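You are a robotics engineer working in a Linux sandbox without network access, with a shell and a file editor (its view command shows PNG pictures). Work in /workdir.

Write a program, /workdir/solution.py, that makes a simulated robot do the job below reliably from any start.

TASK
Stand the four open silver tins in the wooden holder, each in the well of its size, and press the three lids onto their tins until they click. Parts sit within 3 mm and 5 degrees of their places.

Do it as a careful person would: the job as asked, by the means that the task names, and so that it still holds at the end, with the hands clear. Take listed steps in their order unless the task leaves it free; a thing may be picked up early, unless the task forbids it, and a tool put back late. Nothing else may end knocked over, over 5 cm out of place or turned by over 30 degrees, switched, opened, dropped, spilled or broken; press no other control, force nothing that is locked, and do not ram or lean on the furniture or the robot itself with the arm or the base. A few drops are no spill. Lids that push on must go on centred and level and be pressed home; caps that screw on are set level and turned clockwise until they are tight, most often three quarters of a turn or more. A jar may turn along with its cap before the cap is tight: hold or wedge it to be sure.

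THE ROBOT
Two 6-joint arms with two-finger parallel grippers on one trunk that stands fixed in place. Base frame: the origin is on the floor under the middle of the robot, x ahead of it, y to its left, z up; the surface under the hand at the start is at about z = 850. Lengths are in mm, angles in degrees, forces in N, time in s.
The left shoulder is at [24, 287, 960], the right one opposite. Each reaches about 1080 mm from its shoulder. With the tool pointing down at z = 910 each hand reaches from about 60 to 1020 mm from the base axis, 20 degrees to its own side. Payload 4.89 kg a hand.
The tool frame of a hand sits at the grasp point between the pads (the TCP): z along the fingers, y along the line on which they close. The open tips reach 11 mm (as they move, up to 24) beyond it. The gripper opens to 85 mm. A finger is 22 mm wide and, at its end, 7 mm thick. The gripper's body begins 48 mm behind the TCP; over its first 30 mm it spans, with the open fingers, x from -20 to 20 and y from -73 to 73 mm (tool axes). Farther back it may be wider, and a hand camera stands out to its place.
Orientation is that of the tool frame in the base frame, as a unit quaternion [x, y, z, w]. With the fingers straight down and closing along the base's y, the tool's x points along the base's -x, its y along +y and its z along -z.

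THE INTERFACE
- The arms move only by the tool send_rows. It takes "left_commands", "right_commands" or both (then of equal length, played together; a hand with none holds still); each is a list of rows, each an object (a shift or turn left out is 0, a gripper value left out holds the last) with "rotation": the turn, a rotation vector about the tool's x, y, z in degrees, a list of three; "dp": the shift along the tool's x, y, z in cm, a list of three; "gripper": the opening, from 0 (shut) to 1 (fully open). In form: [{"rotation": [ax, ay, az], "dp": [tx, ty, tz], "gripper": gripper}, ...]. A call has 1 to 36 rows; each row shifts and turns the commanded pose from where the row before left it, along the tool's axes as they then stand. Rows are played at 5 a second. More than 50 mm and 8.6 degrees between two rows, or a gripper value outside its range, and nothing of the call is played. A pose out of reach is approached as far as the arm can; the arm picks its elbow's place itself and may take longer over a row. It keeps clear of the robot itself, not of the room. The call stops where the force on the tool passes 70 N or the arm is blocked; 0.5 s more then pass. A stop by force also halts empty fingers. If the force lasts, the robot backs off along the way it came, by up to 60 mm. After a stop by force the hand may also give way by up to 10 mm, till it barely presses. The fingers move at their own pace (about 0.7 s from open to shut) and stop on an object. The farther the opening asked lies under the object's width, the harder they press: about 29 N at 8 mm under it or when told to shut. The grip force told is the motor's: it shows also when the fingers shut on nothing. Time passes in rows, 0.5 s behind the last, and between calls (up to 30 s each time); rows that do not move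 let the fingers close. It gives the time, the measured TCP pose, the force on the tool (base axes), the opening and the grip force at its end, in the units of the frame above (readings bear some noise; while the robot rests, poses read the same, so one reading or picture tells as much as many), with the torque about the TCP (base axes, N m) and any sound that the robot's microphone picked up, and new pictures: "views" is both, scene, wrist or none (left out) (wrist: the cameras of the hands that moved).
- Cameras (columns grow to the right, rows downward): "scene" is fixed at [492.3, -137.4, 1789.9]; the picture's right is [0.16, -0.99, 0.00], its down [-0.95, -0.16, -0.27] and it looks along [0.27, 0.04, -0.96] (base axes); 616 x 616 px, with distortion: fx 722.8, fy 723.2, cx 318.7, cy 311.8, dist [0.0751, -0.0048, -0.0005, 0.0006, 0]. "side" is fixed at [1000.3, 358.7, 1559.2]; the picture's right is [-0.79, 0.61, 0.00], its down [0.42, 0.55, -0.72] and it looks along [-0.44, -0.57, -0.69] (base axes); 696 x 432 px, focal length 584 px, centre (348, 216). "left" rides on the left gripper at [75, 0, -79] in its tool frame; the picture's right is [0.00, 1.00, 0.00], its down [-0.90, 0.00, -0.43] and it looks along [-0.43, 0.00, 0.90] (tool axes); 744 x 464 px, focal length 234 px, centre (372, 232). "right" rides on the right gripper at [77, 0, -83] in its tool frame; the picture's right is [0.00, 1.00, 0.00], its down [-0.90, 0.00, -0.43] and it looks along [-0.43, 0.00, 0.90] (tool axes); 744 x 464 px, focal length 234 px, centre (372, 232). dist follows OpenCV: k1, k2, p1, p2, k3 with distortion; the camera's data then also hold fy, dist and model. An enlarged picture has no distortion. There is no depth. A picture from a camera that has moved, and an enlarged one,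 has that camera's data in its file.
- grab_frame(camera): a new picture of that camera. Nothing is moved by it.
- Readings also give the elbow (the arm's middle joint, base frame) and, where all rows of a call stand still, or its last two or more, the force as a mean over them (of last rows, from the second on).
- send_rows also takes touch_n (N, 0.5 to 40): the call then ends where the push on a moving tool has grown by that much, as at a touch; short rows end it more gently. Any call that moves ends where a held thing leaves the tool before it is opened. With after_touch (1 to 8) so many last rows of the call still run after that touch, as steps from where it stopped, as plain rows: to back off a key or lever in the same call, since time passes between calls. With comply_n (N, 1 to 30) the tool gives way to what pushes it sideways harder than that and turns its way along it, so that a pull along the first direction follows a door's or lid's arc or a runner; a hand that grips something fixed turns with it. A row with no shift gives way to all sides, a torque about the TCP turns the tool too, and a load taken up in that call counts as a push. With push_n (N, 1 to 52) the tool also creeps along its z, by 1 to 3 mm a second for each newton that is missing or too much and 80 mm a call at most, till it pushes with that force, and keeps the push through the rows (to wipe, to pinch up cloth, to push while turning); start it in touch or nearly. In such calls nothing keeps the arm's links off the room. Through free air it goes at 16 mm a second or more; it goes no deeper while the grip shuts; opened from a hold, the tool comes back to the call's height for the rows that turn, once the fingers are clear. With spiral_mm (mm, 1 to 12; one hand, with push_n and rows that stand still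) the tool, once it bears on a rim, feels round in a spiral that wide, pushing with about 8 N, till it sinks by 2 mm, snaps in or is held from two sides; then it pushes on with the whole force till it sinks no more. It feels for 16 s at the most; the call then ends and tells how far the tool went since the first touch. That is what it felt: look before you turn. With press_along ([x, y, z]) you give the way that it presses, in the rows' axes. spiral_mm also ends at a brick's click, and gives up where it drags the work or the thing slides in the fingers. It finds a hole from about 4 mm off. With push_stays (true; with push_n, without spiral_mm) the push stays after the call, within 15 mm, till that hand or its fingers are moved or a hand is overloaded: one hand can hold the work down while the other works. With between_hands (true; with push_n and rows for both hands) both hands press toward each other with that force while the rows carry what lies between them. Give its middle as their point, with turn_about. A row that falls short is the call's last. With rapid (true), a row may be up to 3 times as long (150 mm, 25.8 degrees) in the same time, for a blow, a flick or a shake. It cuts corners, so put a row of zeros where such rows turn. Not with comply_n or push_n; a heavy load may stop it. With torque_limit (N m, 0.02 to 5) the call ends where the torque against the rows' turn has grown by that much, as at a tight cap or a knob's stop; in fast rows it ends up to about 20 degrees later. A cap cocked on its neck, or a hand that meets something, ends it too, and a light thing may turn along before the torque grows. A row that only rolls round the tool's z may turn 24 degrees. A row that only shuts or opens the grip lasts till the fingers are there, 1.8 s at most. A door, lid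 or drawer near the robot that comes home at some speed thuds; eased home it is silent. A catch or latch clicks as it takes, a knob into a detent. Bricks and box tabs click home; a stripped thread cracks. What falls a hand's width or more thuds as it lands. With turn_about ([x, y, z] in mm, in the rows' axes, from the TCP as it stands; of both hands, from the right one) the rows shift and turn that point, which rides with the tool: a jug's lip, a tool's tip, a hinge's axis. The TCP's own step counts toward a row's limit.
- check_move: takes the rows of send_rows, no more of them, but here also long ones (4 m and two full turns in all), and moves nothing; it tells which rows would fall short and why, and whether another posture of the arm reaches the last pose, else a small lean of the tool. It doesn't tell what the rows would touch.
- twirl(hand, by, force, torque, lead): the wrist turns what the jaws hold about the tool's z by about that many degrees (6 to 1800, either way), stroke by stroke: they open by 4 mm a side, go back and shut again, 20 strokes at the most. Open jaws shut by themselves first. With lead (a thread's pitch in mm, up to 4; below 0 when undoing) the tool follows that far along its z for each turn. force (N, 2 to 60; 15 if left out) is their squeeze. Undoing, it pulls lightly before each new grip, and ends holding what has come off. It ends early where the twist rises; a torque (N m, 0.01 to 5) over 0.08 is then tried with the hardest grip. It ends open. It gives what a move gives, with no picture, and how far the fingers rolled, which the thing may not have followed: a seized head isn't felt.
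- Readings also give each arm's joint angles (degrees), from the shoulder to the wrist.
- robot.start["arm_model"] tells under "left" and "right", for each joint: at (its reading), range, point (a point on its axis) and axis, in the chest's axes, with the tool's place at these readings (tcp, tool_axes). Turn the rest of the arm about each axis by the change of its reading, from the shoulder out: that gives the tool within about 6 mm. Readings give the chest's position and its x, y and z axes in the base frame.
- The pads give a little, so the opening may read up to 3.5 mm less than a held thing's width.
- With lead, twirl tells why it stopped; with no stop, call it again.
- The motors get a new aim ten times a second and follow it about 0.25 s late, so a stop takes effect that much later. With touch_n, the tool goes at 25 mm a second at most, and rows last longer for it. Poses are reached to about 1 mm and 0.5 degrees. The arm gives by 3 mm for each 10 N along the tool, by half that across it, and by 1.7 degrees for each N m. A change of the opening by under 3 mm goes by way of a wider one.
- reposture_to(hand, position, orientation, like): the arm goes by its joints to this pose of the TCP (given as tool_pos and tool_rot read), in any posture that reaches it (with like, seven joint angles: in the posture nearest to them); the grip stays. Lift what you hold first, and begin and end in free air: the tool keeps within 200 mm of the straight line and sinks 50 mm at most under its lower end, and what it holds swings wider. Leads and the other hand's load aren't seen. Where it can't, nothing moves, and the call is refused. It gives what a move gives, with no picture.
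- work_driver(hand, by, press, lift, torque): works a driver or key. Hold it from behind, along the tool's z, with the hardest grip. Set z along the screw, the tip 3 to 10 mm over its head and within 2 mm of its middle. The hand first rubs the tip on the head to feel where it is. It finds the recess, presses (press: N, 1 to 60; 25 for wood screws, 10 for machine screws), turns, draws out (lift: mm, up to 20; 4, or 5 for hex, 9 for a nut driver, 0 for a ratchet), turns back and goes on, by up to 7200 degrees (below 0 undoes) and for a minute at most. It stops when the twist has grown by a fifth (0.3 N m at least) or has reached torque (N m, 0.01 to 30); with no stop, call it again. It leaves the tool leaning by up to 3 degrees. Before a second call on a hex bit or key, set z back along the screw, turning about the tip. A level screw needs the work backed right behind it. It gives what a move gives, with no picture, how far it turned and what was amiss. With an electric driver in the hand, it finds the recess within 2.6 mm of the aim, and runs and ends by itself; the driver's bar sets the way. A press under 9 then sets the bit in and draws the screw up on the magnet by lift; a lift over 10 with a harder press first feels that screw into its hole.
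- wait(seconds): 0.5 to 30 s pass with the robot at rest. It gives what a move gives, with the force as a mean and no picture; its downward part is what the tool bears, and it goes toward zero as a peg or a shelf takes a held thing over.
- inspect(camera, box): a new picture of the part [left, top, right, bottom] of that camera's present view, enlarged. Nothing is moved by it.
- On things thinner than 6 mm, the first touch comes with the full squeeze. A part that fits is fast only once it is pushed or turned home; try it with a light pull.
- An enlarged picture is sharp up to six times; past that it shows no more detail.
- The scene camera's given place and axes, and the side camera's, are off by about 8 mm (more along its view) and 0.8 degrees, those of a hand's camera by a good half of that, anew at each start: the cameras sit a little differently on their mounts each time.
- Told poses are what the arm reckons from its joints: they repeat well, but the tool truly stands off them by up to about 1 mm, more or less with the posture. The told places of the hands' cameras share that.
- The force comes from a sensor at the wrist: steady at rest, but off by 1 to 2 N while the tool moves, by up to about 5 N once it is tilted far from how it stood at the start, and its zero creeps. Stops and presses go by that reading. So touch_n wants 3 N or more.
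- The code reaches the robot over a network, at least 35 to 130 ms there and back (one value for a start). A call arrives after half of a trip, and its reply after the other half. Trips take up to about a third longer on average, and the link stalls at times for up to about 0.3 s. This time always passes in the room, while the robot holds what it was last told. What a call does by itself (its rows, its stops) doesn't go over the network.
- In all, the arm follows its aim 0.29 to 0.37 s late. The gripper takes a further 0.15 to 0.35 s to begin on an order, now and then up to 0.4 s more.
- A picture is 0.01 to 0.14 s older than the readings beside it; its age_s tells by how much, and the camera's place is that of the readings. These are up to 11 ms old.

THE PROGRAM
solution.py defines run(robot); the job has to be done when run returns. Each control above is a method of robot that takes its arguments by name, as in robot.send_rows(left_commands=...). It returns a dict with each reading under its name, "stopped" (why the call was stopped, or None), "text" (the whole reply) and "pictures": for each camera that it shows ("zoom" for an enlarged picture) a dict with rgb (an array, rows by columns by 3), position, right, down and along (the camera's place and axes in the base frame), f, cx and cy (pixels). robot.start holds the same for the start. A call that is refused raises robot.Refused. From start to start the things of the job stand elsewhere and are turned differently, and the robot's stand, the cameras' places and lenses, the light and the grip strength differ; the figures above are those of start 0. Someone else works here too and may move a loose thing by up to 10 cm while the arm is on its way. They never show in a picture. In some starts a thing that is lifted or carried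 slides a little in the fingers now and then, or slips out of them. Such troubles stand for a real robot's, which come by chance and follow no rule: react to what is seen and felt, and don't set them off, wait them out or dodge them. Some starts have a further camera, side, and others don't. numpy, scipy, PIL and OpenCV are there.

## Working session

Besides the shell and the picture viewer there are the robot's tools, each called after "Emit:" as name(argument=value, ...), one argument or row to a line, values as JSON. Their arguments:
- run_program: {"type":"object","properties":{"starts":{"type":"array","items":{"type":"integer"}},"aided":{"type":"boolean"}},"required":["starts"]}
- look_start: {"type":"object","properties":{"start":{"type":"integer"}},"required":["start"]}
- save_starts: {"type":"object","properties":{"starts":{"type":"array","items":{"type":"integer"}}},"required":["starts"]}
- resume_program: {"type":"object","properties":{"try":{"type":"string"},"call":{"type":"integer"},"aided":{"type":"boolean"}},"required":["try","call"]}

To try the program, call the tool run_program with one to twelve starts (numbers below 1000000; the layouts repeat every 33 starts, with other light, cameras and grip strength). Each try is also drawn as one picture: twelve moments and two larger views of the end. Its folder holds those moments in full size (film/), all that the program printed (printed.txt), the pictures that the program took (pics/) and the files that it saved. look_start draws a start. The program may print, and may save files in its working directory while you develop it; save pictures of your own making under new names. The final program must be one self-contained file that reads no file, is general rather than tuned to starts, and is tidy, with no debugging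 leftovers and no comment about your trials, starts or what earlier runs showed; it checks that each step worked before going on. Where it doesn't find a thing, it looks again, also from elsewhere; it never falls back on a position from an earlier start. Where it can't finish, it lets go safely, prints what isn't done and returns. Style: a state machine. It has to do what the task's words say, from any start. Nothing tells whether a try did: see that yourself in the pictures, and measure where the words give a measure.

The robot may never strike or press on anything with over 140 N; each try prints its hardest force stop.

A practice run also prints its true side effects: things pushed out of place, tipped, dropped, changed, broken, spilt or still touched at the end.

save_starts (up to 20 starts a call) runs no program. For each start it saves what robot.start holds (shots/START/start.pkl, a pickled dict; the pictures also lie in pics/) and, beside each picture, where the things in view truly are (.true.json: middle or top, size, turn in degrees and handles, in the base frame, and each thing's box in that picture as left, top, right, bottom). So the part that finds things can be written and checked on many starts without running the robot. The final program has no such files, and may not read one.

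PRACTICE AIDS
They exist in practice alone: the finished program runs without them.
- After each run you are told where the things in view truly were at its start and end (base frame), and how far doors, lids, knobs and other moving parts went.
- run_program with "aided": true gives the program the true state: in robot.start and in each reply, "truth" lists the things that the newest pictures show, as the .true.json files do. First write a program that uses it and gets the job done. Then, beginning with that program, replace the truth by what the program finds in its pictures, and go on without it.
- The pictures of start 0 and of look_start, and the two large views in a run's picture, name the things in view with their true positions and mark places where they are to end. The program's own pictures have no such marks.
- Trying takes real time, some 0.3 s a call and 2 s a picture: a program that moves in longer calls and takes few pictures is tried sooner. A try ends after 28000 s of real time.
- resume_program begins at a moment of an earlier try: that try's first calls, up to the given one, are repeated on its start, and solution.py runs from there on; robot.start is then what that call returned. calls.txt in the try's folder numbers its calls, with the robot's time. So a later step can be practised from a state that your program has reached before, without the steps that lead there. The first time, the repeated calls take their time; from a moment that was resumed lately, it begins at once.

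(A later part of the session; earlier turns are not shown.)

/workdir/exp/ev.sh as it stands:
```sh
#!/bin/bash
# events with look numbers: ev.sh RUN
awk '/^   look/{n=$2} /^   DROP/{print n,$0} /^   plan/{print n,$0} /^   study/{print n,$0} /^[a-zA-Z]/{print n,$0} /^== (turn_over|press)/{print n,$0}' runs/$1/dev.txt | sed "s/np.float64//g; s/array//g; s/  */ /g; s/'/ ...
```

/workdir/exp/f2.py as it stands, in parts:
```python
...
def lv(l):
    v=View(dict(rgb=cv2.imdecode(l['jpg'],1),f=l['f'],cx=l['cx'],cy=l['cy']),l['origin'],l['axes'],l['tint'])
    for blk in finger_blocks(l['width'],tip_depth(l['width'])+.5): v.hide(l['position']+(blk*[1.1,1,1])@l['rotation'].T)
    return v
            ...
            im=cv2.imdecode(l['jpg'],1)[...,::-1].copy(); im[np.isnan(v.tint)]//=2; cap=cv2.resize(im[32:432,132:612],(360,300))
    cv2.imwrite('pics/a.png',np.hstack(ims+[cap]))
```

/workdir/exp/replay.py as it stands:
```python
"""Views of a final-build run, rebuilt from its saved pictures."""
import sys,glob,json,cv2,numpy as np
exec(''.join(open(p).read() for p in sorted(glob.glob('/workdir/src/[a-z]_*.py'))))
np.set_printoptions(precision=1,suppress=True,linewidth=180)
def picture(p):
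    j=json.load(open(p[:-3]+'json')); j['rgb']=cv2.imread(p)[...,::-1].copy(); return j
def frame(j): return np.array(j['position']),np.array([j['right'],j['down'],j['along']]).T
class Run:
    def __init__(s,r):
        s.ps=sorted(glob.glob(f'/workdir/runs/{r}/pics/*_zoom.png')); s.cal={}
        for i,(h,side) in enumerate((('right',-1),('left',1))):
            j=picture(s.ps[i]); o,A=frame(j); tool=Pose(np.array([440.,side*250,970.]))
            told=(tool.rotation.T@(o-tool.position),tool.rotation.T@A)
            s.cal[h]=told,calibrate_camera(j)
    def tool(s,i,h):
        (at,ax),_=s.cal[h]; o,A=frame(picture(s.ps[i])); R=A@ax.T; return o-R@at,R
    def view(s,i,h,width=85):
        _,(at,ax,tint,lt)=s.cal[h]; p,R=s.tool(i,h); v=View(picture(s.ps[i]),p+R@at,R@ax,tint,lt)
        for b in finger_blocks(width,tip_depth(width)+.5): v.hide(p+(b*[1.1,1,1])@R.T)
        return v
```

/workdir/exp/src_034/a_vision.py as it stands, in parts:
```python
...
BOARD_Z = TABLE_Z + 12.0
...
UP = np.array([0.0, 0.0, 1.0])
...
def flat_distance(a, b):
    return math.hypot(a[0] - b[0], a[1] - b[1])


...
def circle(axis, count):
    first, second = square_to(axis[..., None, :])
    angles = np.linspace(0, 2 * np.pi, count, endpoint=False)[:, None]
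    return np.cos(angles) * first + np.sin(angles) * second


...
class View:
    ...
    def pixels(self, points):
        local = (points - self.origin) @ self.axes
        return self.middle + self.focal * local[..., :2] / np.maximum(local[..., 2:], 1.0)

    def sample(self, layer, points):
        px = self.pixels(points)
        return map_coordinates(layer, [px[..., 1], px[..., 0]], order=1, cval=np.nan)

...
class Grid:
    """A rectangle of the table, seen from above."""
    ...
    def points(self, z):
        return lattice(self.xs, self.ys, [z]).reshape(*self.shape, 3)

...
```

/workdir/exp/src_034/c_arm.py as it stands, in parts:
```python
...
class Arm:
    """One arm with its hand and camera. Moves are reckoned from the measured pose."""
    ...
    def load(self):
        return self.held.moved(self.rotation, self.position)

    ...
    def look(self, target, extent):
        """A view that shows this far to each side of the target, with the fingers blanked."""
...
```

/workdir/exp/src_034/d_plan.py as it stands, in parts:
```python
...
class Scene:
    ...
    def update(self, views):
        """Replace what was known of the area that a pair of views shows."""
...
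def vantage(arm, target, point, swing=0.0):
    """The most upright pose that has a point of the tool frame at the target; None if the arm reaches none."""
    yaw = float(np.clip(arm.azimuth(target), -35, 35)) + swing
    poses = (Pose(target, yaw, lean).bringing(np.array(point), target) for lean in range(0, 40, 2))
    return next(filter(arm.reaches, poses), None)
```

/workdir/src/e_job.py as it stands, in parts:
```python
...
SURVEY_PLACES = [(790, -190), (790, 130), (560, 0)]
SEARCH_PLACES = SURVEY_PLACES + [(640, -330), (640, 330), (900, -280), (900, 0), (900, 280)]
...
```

```bash
cd /workdir
for s in 99 198 264; do echo "--- $s"; bash exp/ev.sh 035_start$s 150 | head -16; done
echo; for s in 198 264 231 297 165; do echo "--- $s"; grep -E '^   fit .* \[7[012][0-9][.0-9]* +-3[12]' runs/035_start$s/dev.txt | head -8 | cut -c1-130; done
echo; grep -E '^   fit .* \[ ?4[3-7][0-9][.0-9]* +-2' runs/035_start99/dev.txt | head
```

```text
--- 99
12 study [ 718.3 -321. 860.5] (tiny tin, [ 721.1, -321.3, 865.8], 39, 179, -0.07)
12 plan [ 721.1 -321.3 865.8] tilt 39 brg 179 (right, [ 711.7, -321.2, 881.4], -1, 31, [562.2, 1.3, 878.5], 30, -8, TO_TABLE, 12.5)
12 set_down (tiny tin): it slipped out of the fingers
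44 study [987.5 176.9 864.8] None
44 search (tiny tin): it cant be found
48 plan [ 908.7 -203.9 872.5] tilt 0 brg 0 (right, [ 908.7, -203.9, 896. ], 10, 0, [839.7, -40.1, 897.5], 20, 0, TO_GOAL, 0.1)
55 plan [ 805.8 -187. 871.5] tilt 0 brg 0 (right, [ 804.7, -187.2, 897.5], 10, 18, [910.6, 29.3, 899. ], 20, 18, TO_GOAL, 10.9)
62 plan [ 868.5 -288.5 874. ] tilt 0 brg 0 (right, [ 871.2, -288.5, 895. ], 0, 12, [914.2, -41.8, 896.5], 20, 12, TO_GOAL, 5.6)
72 study [ 778.2 -422.7 866.4] None
80 study [767.4 234.3 863.6] None
84 study [987.9 176. 864.8] None
93 study [833.2 -48.9 890.2] None
115 study [945.7 501.4 878. ] None
115 search (tiny tin): it cant be found
119 plan [745.8 45.5 855. ] tilt 0 brg 0 (right, [747.5, 46.9, 873.7], 40, 12, [913.3, -39.6, 902.2], 20, 12, TO_GOAL, 11.1)
124 == press large lid t=679.4 n=318
--- 198
20 study [952.7 495.4 887.6] None
42 search (tiny tin): it cant be found
46 plan [ 908.1 -203.6 872.5] tilt 0 brg 0 (right, [ 908.1, -203.6, 896. ], 10, 0, [839. , -39.9, 897.5], 20, 0, TO_GOAL, 0.1)
53 plan [ 805.4 -186.9 871.5] tilt 0 brg 0 (right, [ 804.3, -187.1, 897.5], 10, 18, [910.7, 29.4, 899. ], 20, 18, TO_GOAL, 10.9)
60 plan [ 868.5 -288.4 874. ] tilt 0 brg 0 (right, [ 871.2, -288.4, 895. ], 0, 12, [914. , -40.7, 896.5], 30, 12, TO_GOAL, 5.6)
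70 study [ 718. -321.1 860.5] (tiny tin, [ 722.2, -320.8, 866.4], 50, 180, -0.06)
70 plan [ 722.2 -320.8 866.4] tilt 50 brg 180 (right, [ 711.2, -320.8, 881.5], 0, 30, [563.9, 2.2, 878.7], 30, -20, TO_TABLE, 30.4)
72 plan [557.8 -2.4 860.5] tilt 0 brg 0 (left, [557.8, -2.4, 884.6], -30, 0, [841.2, 32. , 898.1], -20, 0, TO_GOAL, 0.0)
76 seat (tiny tin): it slipped out of the fingers
83 plan [744.9 45.2 855. ] tilt 0 brg 0 (right, [746.6, 46.6, 873.7], 40, 12, [914.1, -43.1, 902.2], 20, 12, TO_GOAL, 10.8)
88 == press large lid t=471.3 n=257
90 plan [741.7 -39.2 855. ] tilt 0 brg 0 (right, [741.7, -39.2, 875.1], 30, 0, [840. , -42. , 900.6], 30, 0, TO_GOAL, 5.7)
92 cap (small lid): it slipped out of the fingers
96 plan [775.4 -43.1 855. ] tilt 0 brg 0 (right, [775.4, -43.1, 875.1], 0, 0, [840.6, -40.1, 900.6], 0, 0, TO_GOAL, 6.5)
101 == press small lid t=542.1 n=303
103 plan [ 739.6 -105.5 855. ] tilt 0 brg 0 (left, [ 739.6, -105.5, 875.9], -70, 0, [842.6, 31.9, 901.4], -60, 0, TO_GOAL, 7.1)
--- 264
43 search (tiny tin): it cant be found
47 plan [ 907.8 -203.3 872.5] tilt 0 brg 0 (right, [ 907.8, -203.3, 896. ], 10, 0, [838.8, -39.2, 897.5], 20, 0, TO_GOAL, 0.1)
48 pick (small tin): the small tin isnt where it was expected
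58 study [ 970.4 -250.4 873.8] (small tin, [ 972.7, -249.5, 872.2], 7, -12, 0.02)
58 plan [ 972.7 -249.5 872.2] tilt 7 brg -12 (right, [ 969.7, -250.5, 890. ], 18, 10, [555.7, -2.5, 877.8], 30, 16, TO_TABLE, 4.7)
60 plan [559.8 0.1 860.5] tilt 0 brg 0 (right, [559.8, 0.1, 884. ], 30, 0, [839.1, -40.7, 897.5], 20, 0, TO_GOAL, 0.1)
67 plan [ 804.9 -186.8 871.5] tilt 0 brg 0 (right, [ 803.8, -187. , 897.5], 10, 18, [910.3, 29.3, 899. ], 20, 18, TO_GOAL, 10.9)
74 plan [ 868. -288.1 874. ] tilt 0 brg 0 (right, [ 870.7, -288.1, 895. ], 0, 12, [913.6, -41.4, 896.5], 40, 12, TO_GOAL, 5.7)
87 study [ 717.5 -320.5 860.5] (tiny tin, [ 721.2, -320.6, 866.5], 49, -178, -0.04)
87 plan [ 721.2 -320.6 866.5] tilt 49 brg -178 (right, [ 711.2, -320.9, 882.6], 2, 23, [564.7, 2.7, 878.6], 30, -26, TO_TABLE, 44.8)
89 plan [556.3 0.5 860.5] tilt 0 brg 0 (left, [556.3, 0.5, 884.6], -30, 0, [838.2, 34.3, 898.1], -20, 0, TO_GOAL, 0.0)
96 plan [745. 44.9 855. ] tilt 0 brg 0 (right, [746.7, 46.3, 873.7], 40, 12, [913.9, -39.1, 902.2], 10, 12, TO_GOAL, 11.3)
101 == press large lid t=593.3 n=300
103 plan [741.7 -39. 855. ] tilt 0 brg 0 (right, [741.7, -39. , 875.1], 30, 0, [839.8, -39.5, 900.6], 40, 0, TO_GOAL, 6.0)
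108 == press small lid t=641.3 n=329
110 plan [ 739. -105.5 855. ] tilt 0 brg 0 (left, [ 738.6, -103. , 876.6], 100, 4, [842.1, 31.7, 902.1], -20, 4, TO_GOAL, 9.1)

--- 198
--- 264
--- 231
--- 297
--- 165

   fit fit_tipped tiny tin [ 456.5 -256.1  875.9] [ 452.8 -267.8  867. ] 91 0.46
   fit fit_leaning tiny tin [ 456.5 -256.1  875.9] [ 459.5 -259.   864.9] 58 1.04
```

View /workdir/runs/035_start99/film.png

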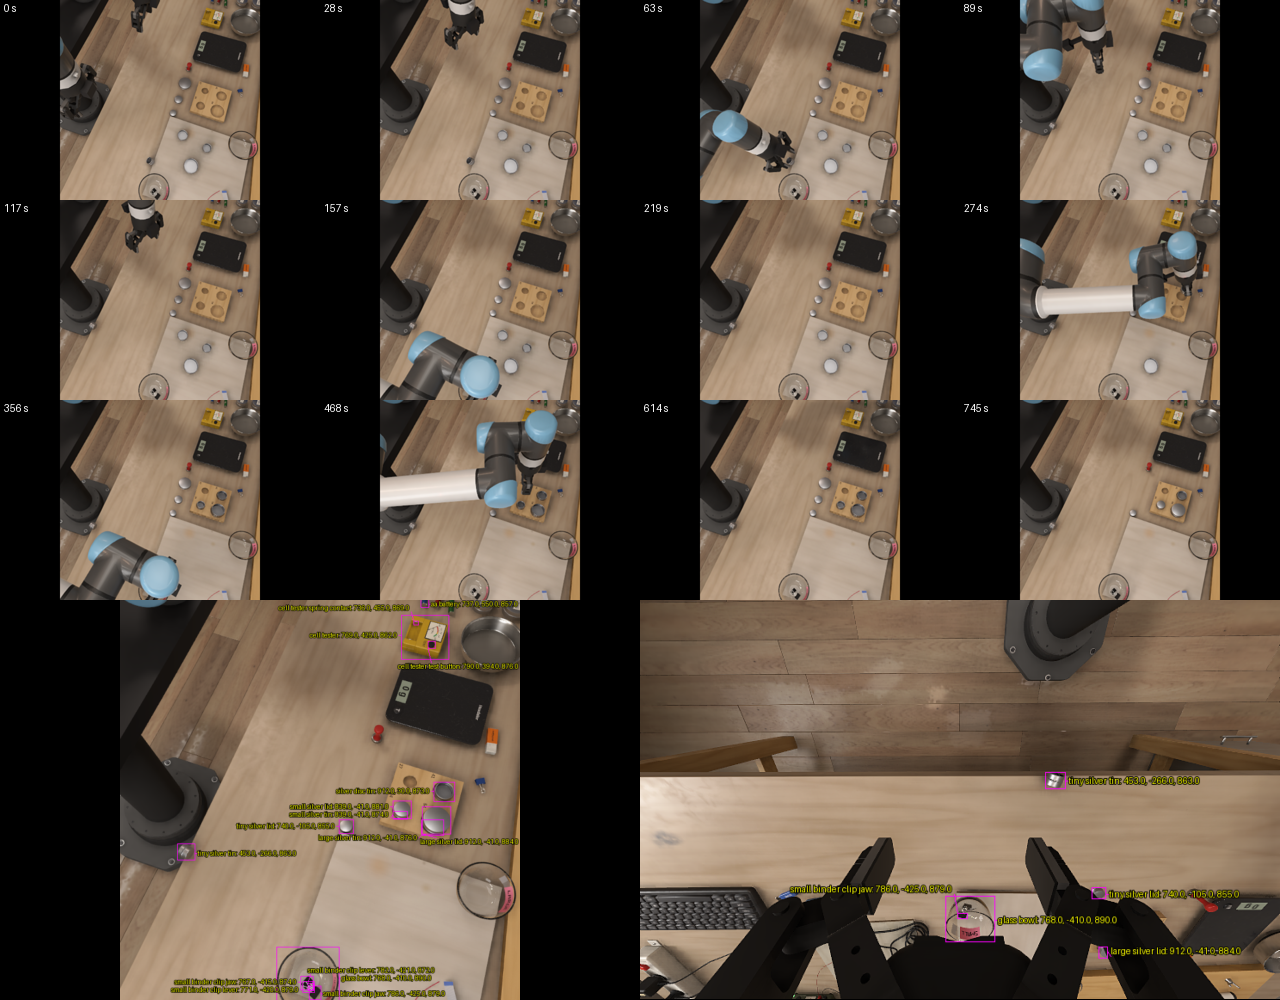

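```bash
cd /workdir && for s in 198 264 231 297 165; do echo "--- $s"; grep -E '^   fit .* \[ ?7[012][0-9][.0-9]* +-3[12]' runs/035_start$s/dev.txt | head -9 | cut -c1-130;  grep -E '^   scene' runs/035_start$s/dev.txt | head -22 | grep -oE "\('[a-z ]*', \[7[12]., -3[12].[^)]*\)" | sort | uniq -c; done
echo; grep -n -B4 -A3 -E '^   fit fit_tipped.* \[ ?4[3-7][0-9][.0-9]* +-2' runs/035_start99/dev.txt | cut -c1-150; grep -n -B8 -A12 'slipped' runs/035_start99/dev.txt | cut -c1-190 | head -40
echo; cat runs/0{16,17,25,30,31,32,33,35}_*/dev.txt | grep '^   fit fit_tipped' | awk '{m=$NF; b=int(m*20)/20; c[b]++} END{for(k in c) print k,c[k]}' | sort -n | head -16 | tr '\n' ';'
```

```text
--- 198
   fit fit_tipped tiny tin [ 716.2 -322.6  872.8] [ 717.4 -324.   864.5] 118 0.01
   fit fit_tipped tiny tin [ 716.3 -322.8  871.9] [ 717.6 -323.5  864.6] 113 0.02
   fit fit_leaning tiny tin [ 716.3 -322.8  871.9] [ 720.9 -321.   865.5] 46 -0.04
      2 ('tiny lid', [718, -321, 867], 180, 3.6)
     10 ('tiny tin', [717, -321, 860], 0, 10.1)
      3 ('tiny tin', [718, -321, 860], 0, 9.3)
--- 264
   fit fit_tipped tiny tin [ 714.7 -322.7  872. ] [ 719.8 -322.   865. ] 42 0.01
   fit fit_tipped tiny tin [ 714.3 -321.7  874. ] [ 717.7 -324.8  865.5] 123 0.04
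   fit fit_leaning tiny tin [ 714.3 -321.7  874. ] [ 720.6 -321.9  865.2] 48 0.99
   fit fit_tipped tiny tin [ 715.  -322.3  871.9] [ 720.7 -323.1  865. ] 43 0.02
   fit fit_leaning tiny tin [ 715.  -322.3  871.9] [ 720.9 -320.2  868.3] 49 0.95
   fit fit_tipped small tin [ 715.  -322.3  871.9] [ 721.3 -319.3  867.8] 118 0.1
      1 ('small tin', [716, -321, 860], 0, 7.0)
      1 ('small tin', [717, -321, 860], 0, 8.2)
      5 ('tiny tin', [717, -321, 860], 0, 10.2)
--- 231
   fit fit_tipped tiny tin [ 714.  -322.1  872.8] [ 716.3 -323.1  865.2] 120 0.0
   fit fit_tipped tiny tin [ 717.7 -320.7  868.5] [ 721.2 -319.7  865.4] 51 0.06
--- 297
   fit fit_tipped tiny tin [ 714.4 -322.2  873.6] [ 716.8 -324.3  864.8] 120 0.0
      1 ('tiny tin', [717, -321, 860], 0, 11.1)
--- 165
   fit fit_tipped tiny tin [ 715.8 -320.2  875.7] [ 718.3 -322.2  864.4] 102 0.0
      1 ('tiny tin', [718, -320, 860], 0, 7.2)

104-   scene [('small tin', [908, -204, 872], 0, 0.1), ('medium tin', [805, -187, 872], 0, 0.1), ('large tin', [868, -288, 874], 0, 0.0), ('large lid'
105-== locate tiny tin t=118.6 n=66
106-   fit fit_tipped tiny tin [768.4 198.1 888.5] [760.6 194.  885.7] 90 0.55
107-   fit fit_tipped tiny tin [756.5 183.2 873.4] [755.5 182.4 876.2] 90 0.49
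108:   fit fit_tipped tiny tin [ 456.5 -256.1  875.9] [ 452.8 -267.8  867. ] 91 0.46
109-== search tiny tin t=118.6 n=66
110-   look 25 right [ 643.1 -289.4 1081.9]
111-   look 26 right [ 637.4 -372.1 1082.4]
47-   look 11 right [ 718.5 -320.5  945.2]
48-   look 12 right [ 718.  -321.1  945.7]
49-   study [ 718.3 -321.   860.5] ('tiny tin', array([ 721.1, -321.3,  865.8]), 39, 179, -0.07)
50-== pick tiny tin t=56.2 n=30
51-   plan [ 721.1 -321.3  865.8] tilt 39 brg 179 ('right', array([ 711.7, -321.2,  881.4]), -1, 31, array([562.2,   1.3, 878.5]), 30, -8, 'TO_TABLE', 12.5)
52-   call 35 right {'touch_n': 4.0} [711.2, -321.7, 881.2] F [-0.7, 1.3, 0.8] w 43.0   []
53-   call 36 right {} [711.2, -321.7, 881.3] F [-0.8, 1.2, 0.9] w 25.9   []
54-== set_down tiny tin t=70.8 n=36
55:set_down (tiny tin): it slipped out of the fingers
56-== recover tiny tin t=77.6 n=39
57-   call 40 right {} [561.7, 1.7, 923.3] F [0.0, -1.1, 0.4] w 19.9   []
58-   look 13 right [ 539.2   36.5 1061.6]
59-   look 14 right [ 579.6  -36.3 1061.3]
60-   scene [('small tin', [909, -204, 872], 0, 0.0), ('medium tin', [806, -187, 872], 0, 0.2), ('large tin', [869, -289, 874], 0, 0.1), ('large lid', [746, 44, 855], 0, 0.8), ('small lid', 
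61-== choose tiny tin t=84.2 n=45
62-== locate tiny tin t=84.2 n=45
63-   fit fit_tipped tiny tin [ 776.6 -213.9  911.7] [ 785.5 -204.6  901.4] 90 1.99
64-== search tiny tin t=84.2 n=45
65-   look 15 right [ 538.8   37.2 1082.5]
66-   look 16 right [ 579.8  -36.9 1082.1]
67-   scene [('small tin', [909, -204, 872], 0, 0.0), ('medium tin', [806, -187, 872], 0, 0.2), ('large tin', [869, -289, 874], 0, 0.1), ('large lid', [746, 44, 855], 0, 0.0), ('small lid', 

0 77;0.05 11;0.1 5;0.15 7;0.2 8;0.25 34;0.3 77;0.35 105;0.4 132;0.45 181;0.5 239;0.55 320;0.6 316;0.65 237;0.7 92;0.75 37;
```

```bash
cd /workdir && for s in 198 264; do echo "--- $s"; grep -vE '^   (look|holder|cal)' runs/035_start$s/dev.txt | sed -n '3,22p' | sed "s/'//g; s/ bowls.*//" | cut -c1-330; done
```

```text
--- 198
   scene [(small tin, [908, -204, 872], 0, 0.4), (medium tin, [805, -187, 872], 0, 0.1), (large tin, [868, -289, 874], 0, 0.0), (large lid, [746, 44, 855], 0, 0.7), (small lid, [742, -40, 855], 0, 1.1), (tiny lid, [740, -106, 855], 0, 0.5)] n 11
   scene [(small tin, [908, -204, 872], 0, 0.4), (medium tin, [805, -187, 872], 0, 0.1), (large tin, [868, -289, 874], 0, 0.0), (large lid, [745, 45, 855], 0, 0.5), (small lid, [741, -38, 855], 0, 0.6), (tiny lid, [739, -105, 855], 0, 1.3)] n 24
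   scene [(small tin, [908, -204, 872], 0, 0.4), (medium tin, [805, -187, 872], 0, 0.1), (large tin, [868, -289, 874], 0, 0.0), (large lid, [745, 45, 855], 0, 0.5), (small lid, [740, -38, 855], 0, 5.1), (tiny lid, [738, -105, 855], 180, 8.9)] n 25
== choose None t=30.4 n=19
== locate tiny tin t=30.4 n=19
   fit fit_tipped tiny tin [1030.2 -483.4  882.7] [1036.6 -492.5  871.1] 122 0.4
   fit fit_tipped tiny tin [ 716.2 -322.6  872.8] [ 717.4 -324.   864.5] 118 0.01
   fit fit_tipped tiny tin [ 992.5 -475.7  904.3] [1009.6 -471.3  896.6] 122 0.46
   fit fit_tipped tiny tin [ 772.9 -421.6  875.5] [ 781.5 -422.9  867.8] 45 0.0
   fit fit_tipped tiny tin [1026.2 -454.4  893.3] [1023.6 -473.2  886.9] 118 0.5
   fit fit_tipped tiny tin [811.  305.7 867.3] [828.4 304.9 885. ] 70 0.72
   fit fit_tipped tiny tin [793.9 283.  861.6] [792.7 288.4 864. ] 69 0.73
   fit fit_tipped tiny tin [948.9 322.6 848.7] [938.3 315.4 863.3] 85 0.61
   fit fit_tipped tiny tin [764.6 309.  855.6] [764.9 294.4 865.7] 53 0.71
   fit fit_tipped tiny tin [991.5 173.7 850.7] [982.1 174.3 864.7] 137 0.5
   fit fit_tipped tiny tin [979.5  89.2 858.5] [972.7  86.9 864.3] 113 0.71
   fit fit_tipped tiny tin [968.  384.5 889.3] [971.3 392.3 889.5] 70 0.07
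   fit fit_tipped tiny tin [755.6 316.7 875.6] [758.7 313.5 869.4] 62 0.62
   fit fit_tipped tiny tin [782.  248.4 882. ] [797.7 256.1 867.5] 62 0.75
   fit fit_tipped tiny tin [750.8 275.5 912.5] [770.9 268.9 912.7] 53 0.74
--- 264
   scene [(large tin, [868, -289, 874], 0, 0.2), (large lid, [745, 44, 855], 0, 1.7), (small lid, [741, -39, 855], 0, 2.2), (tiny lid, [739, -106, 855], 0, 1.4)] n 9
   scene [(medium tin, [805, -186, 872], 0, 7.1), (large tin, [868, -289, 874], 0, 0.2), (large lid, [745, 45, 855], 0, 0.1), (small lid, [741, -39, 855], 0, 0.2), (tiny lid, [739, -105, 855], 0, 1.2)] n 16
   scene [(medium tin, [805, -186, 872], 0, 7.1), (large tin, [868, -289, 874], 0, 0.2), (large lid, [745, 45, 855], 0, 0.1), (small lid, [739, -38, 855], 0, 0.8), (tiny lid, [737, -105, 855], 180, 4.8)] n 21
== choose None t=29.4 n=19
== locate tiny tin t=29.4 n=19
   fit fit_tipped tiny tin [1012.8 -478.3  893.5] [1019.6 -485.6  881.4] 121 0.36
   fit fit_tipped tiny tin [ 714.7 -322.7  872. ] [ 719.8 -322.   865. ] 42 0.01
   fit fit_tipped tiny tin [802.  215.4 892.5] [809.1 218.6 877. ] 55 0.74
   fit fit_tipped tiny tin [ 907.1 -203.2  882. ] [ 911.9 -213.4  869.3] 66 0.04
   fit fit_tipped tiny tin [936.8 186.5 867.6] [939.6 185.8 867. ] 60 0.61
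   fit fit_tipped tiny tin [984.6 173.7 859.6] [982.5 173.  864.2] 141 0.26
   fit fit_tipped tiny tin [781.9 209.4 868.9] [794.3 215.2 881.7] 54 0.74
   fit fit_tipped tiny tin [985.1  88.1 852.1] [979.2  85.6 864.2] 152 0.63
   fit fit_tipped tiny tin [963.6 382.5 894.8] [973.4 395.8 886.9] 86 0.19
   fit fit_tipped tiny tin [799.6 290.8 878.4] [815.6 301.2 888.7] 60 0.7
   fit fit_tipped tiny tin [919.1 177.4 857.2] [939.3 182.1 865.1] 64 0.62
   fit fit_tipped tiny tin [756.  180.9 880.7] [766.2 193.9 883.5] 79 0.64
   fit fit_tipped tiny tin [741.4 211.6 904.1] [763.4 198.1 897. ] 67 0.61
   fit fit_tipped tiny tin [823.2 193.1 912.5] [804.8 196.4 896.3] 70 0.57
   fit fit_tipped tiny tin [884.8 204.5 852.6] [869.7 208.1 864.6] 71 0.61
```

```bash
cd /workdir && for s in 198 264; do echo "--- $s"; awk '/^== locate tiny tin/{f=1} f' runs/035_start$s/dev.txt | grep -vE '^   (holder|cal)' | awk '!/^   fit/ || ($NF<0.33)' | head -36 | sed -E "s/'//g; s/ bowls.*//; s/\((small|medium|large) (tin|lid), [^)]*\),? ?//g" | cut -c1-170; done
```

```text
--- 198
== locate tiny tin t=30.4 n=19
   fit fit_tipped tiny tin [ 716.2 -322.6  872.8] [ 717.4 -324.   864.5] 118 0.01
   fit fit_tipped tiny tin [ 772.9 -421.6  875.5] [ 781.5 -422.9  867.8] 45 0.0
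   fit fit_tipped tiny tin [968.  384.5 889.3] [971.3 392.3 889.5] 70 0.07
   look 8 right [ 789.2 -383.6 1007.9]
   look 9 right [ 773.9 -464.4 1007.9]
   scene [(tiny lid, [738, -105, 855], 180, 8.9)] n 26
== locate tiny tin t=45.7 n=24
   look 10 right [ 718.8 -282.2 1004.3]
   look 11 right [ 715.4 -365.7 1004.2]
   scene [(tiny lid, [718, -321, 867], 180, 3.6)] n 28
   fit fit_tipped tiny tin [ 741.  -107.2  855.2] [ 731.9 -101.5  864.6] 59 0.21
== locate tiny tin t=51.3 n=28
   look 12 left [ 947.9  431.9 1028.8]
   look 13 left [ 951.4  348.  1027.9]
   scene [(tiny lid, [718, -321, 867], 180, 3.6)] n 28
   fit fit_tipped tiny tin [939.4 499.  884.5] [945.5 502.7 875. ] 112 0.3
== locate tiny tin t=61.4 n=33
   look 14 right [ 719.1  -60.3 1004.4]
   look 15 right [ 743.7 -142.6 1004.6]
   scene [(tiny tin, [718, -321, 860], 0, 9.3), (tiny lid, [739, -105, 855], 0, 0.1)] n 26
== locate tiny tin t=72.2 n=38
   look 16 left [ 925.8  541.6 1012.7]
   look 17 left [ 941.1  457.9 1014.7]
   scene [(tiny tin, [718, -321, 860], 0, 9.3), (tiny lid, [739, -105, 855], 0, 0.1)] n 31
   fit fit_tipped tiny tin [954.8 492.6 905.3] [952.7 495.4 887.6] 119 0.27
== study tiny tin t=81.8 n=43
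   look 18 left [945.6 504.9 971.4]
   look 19 left [947.2 494.  972.5]
   look 20 left [948.1 475.3 970.5]
   study [952.7 495.4 887.6] None
== locate tiny tin t=94.6 n=49
== search tiny tin t=94.6 n=49
   look 21 left [ 581.9   35.7 1081.2]
   look 22 left [ 540.   -37.8 1081.9]
   scene [(tiny tin, [718, -321, 860], 0, 9.3), (tiny lid, [739, -105, 855], 0, 0.1)] n 33
--- 264
== locate tiny tin t=29.4 n=19
   fit fit_tipped tiny tin [ 714.7 -322.7  872. ] [ 719.8 -322.   865. ] 42 0.01
   fit fit_tipped tiny tin [ 907.1 -203.2  882. ] [ 911.9 -213.4  869.3] 66 0.04
   fit fit_tipped tiny tin [984.6 173.7 859.6] [982.5 173.  864.2] 141 0.26
   fit fit_tipped tiny tin [963.6 382.5 894.8] [973.4 395.8 886.9] 86 0.19
   look 8 right [ 721.5 -280.7 1005.3]
   look 9 right [ 718.3 -364.  1005.4]
   scene [(tiny lid, [737, -105, 855], 180, 4.8)] n 21
== locate tiny tin t=43.0 n=24
   look 10 right [ 897.6 -171.5 1010.1]
   look 11 right [ 911.2 -256.1 1008.5]
   scene [(tiny tin, [717, -321, 860], 0, 10.2), (tiny lid, [737, -105, 855], 180, 4.8)] n 25
   fit fit_tipped tiny tin [1008.1 -335.9  868.2] [1008.3 -344.4  862.4] 89 0.31
== locate tiny tin t=48.1 n=28
   look 12 left [ 949.9  435.5 1026.5]
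   look 13 left [ 953.6  351.1 1025.3]
   scene [(tiny tin, [717, -321, 860], 0, 10.2), (tiny lid, [737, -105, 855], 180, 4.8)] n 29
== locate tiny tin t=59.4 n=33
   look 14 left [954.7 218.7 999.5]
   look 15 left [943.6 136.1 999.9]
   scene [(tiny tin, [717, -321, 860], 0, 10.2), (tiny lid, [737, -105, 855], 180, 4.8)] n 24
== locate tiny tin t=65.5 n=37
   look 16 right [ 977.2 -299.2 1000.9]
   look 17 right [ 976.7 -385.3 1000. ]
   scene [(tiny tin, [717, -321, 860], 0, 10.2), (tiny lid, [737, -105, 855], 180, 4.8)] n 33
== locate tiny tin t=76.5 n=42
== search tiny tin t=76.5 n=42
   look 18 right [ 537.5   34.9 1081.9]
   look 19 right [ 580.3  -37.1 1081.5]
   scene [(tiny tin, [717, -321, 860], 0, 10.2), (tiny lid, [738, -106, 855], 0, 1.5)] n 34
== locate tiny tin t=88.7 n=46
== search tiny tin t=88.7 n=46
   look 20 right [ 784.7 -148.7 1081.6]
   look 21 right [ 795.4 -231.5 1082.8]
   scene [(tiny lid, [739, -106, 855], 0, 1.9)] n 32
== locate tiny tin t=94.2 n=50
```

```bash
cd /workdir && cat > exp/f10.py <<'EOF'
from f2 import *
L=pickle.load(open('/workdir/runs/035_start99/log.pkl','rb')); P=np.array([453,-266,863.5]); ims=[]
for i,l in enumerate(L):
    if l['state']=='cal' or i<13: continue
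    v=lv(l); q=v.pixels(P)
    if 15<q[0]<729 and 15<q[1]<449 and (P-v.origin)@v.axes[:,2]>0:
        im=cv2.imdecode(l['jpg'],1)[...,::-1].copy(); cv2.circle(im,tuple(int(a) for a in q),28,(0,255,0),1)
        cv2.putText(im,f"{i} {l['state']}",(4,24),0,.8,(0,255,255),2); ims.append(cv2.resize(im,(496,309))); print(i,l['state'],l['target'],q)
ims=(ims+[ims[0]*0]*6)[:6]
cv2.imwrite('pics/a.png',np.vstack([np.hstack(ims[:3]),np.hstack(ims[3:])]))
EOF
python3 exp/f10.py
```

```text
Traceback (most recent call last):
  File "/workdir/exp/f10.py", line 9, in <module>
    ims=(ims+[ims[0]*0]*6)[:6]
              ~~~^^^
IndexError: list index out of range
```

View /workdir/pics/a.png

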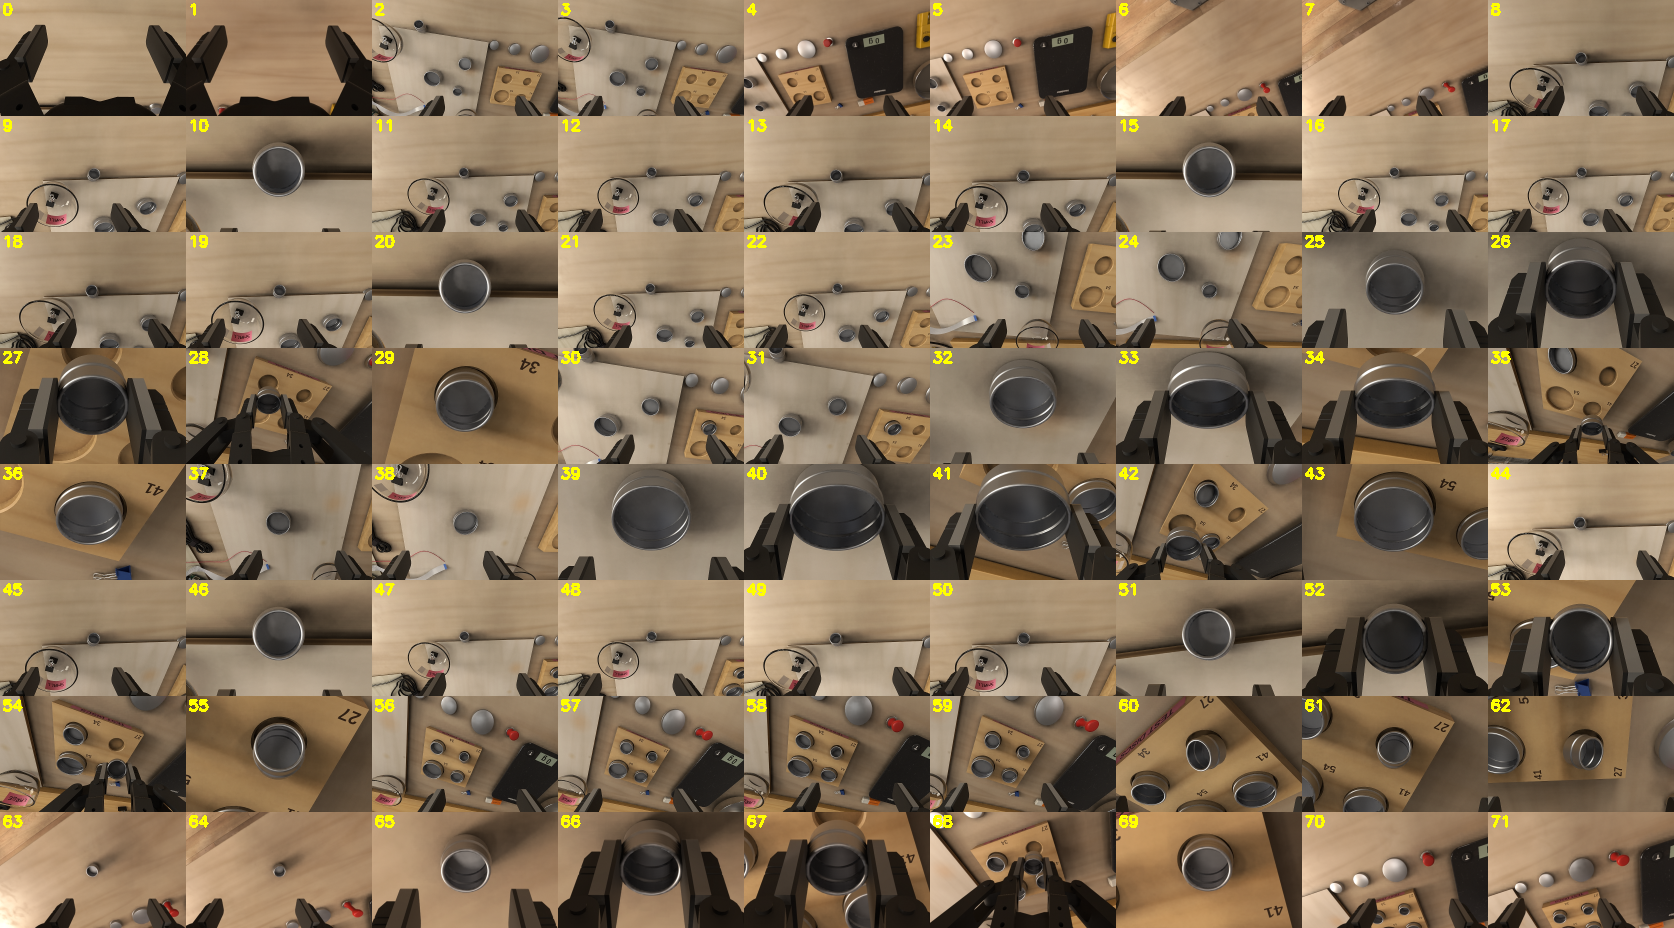

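```bash
cd /workdir && cat > exp/cover.py <<'EOF'
from replay import *
class R:
    start={'arm_model':{'left':{'point':[[60.,420.,0.]]},'right':{'point':[[60.,-420.,0.]]}},'chest position':[0,0,960.],'pictures':{h:dict(rgb=np.zeros((464,744,3)),f=234.) for h in('left','right')}}
    for h in('left','right'): start.update({h+'_tool_pos':[0,0,0],h+'_tool_rot':[0,1,0,0],h+'_width':85})
    def inspect(s,camera,box):
        z=744/(box[2]-box[0]); return {'pictures':{'zoom':dict(rgb=np.zeros((464,744,3)),f=234*z,cx=(372-box[0])*z,cy=(232-box[1])*z)}}
arms=[Arm(R(),h) for h in('right','left')]
for a in arms: a.table_tint=a.table_light=0.
def cover(places,distance=220):
    g=Grid((350,-650),(1100,651),25.); pts=g.points(862.); c=np.zeros(g.shape,int)
    for pl in places:
        pl=np.array([*pl,BOARD_Z]); arm=min(arms,key=lambda a:flat_distance(a.base,pl)); ok=np.ones(g.shape,bool)
        for sw in(-42,42):
            p=vantage(arm,pl,[0,sw,distance])
            if not p: print('unreachable',pl); ok[:]=False; continue
            arm.position,arm.rotation=p.position,p.rotation; v=arm.look(pl,.9*(distance+100))
            for d in circle(UP,6)*22: ok&=np.isfinite(v.sample(v.tint,pts+d))
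        c+=ok
    print('      y=650'+' '*18+'0'+' '*22+'-650')
    for x,row in list(zip(g.xs,c))[::-1][::2]: print('%5d '%x+''.join('.' if k==0 else str(k) for k in row[::-1]))
if __name__=='__main__':
    cover(SEARCH_PLACES)
    cover(SURVEY_PLACES+[(500,-300),(500,300),(700,-380),(700,380),(900,-280),(900,0),(900,280)])
EOF
python3 exp/cover.py
```

```text
      y=650                  0                      -650
 1075 ...1........111111..111112121.11111221111........1...
 1025 ...111...112111111...211233321121112111111.1...111...
  975 ....111111233221122233333332223333331111111121111....
  925 .....1111112333333233433321222333333111212222111.....
  875 ......11111222333333334442234333444222222222211......
  825 .......111233333333333344333444433322333333211.......
  775 .1........1122221112223353223332222112222221.......1.
  725 .111111111112222222223332322244333322222222111111111.
  675 ..1111111111111111112333223334333333111111111111111..
  625 ...11111111111111111122111111122222211111111111111...
  575 ....111111111111112222111111111222221111111111111....
  525 .....11111111122111111111111111111...11111111111.....
  475 ................11111111111111.......................
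  425 ..................111111111..........................
  375 .....................11..............................
      y=650                  0                      -650
 1075 ...1........111111..111112121.11111221111........1...
 1025 ...111...112111111...211233321121112111111.1...111...
  975 ....111111233221122233333332223333331111111121111....
  925 .....1111112333333233433321222333333111212222111.....
  875 ......12222332333333445442234344544222223333321......
  825 .......122233323444444343333344544433323333321.......
  775 11111111111122222223332243222223333222222222111111111
  725 11111111111122222222222223222332333222222221111111111
  675 .111111111122222211122222253332233332222221111111111.
  625 ..2221112112222221111112221222112222222222112111222..
  575 ...22222221111111122222222122222222211111112222222...
  525 ....111111111122222222222111222222111111111111111....
  475 .....1111111111122222222111112111111111111111111.....
  425 ......111111111111222221111...11111111111111111......
  375 .....................11..............................
```

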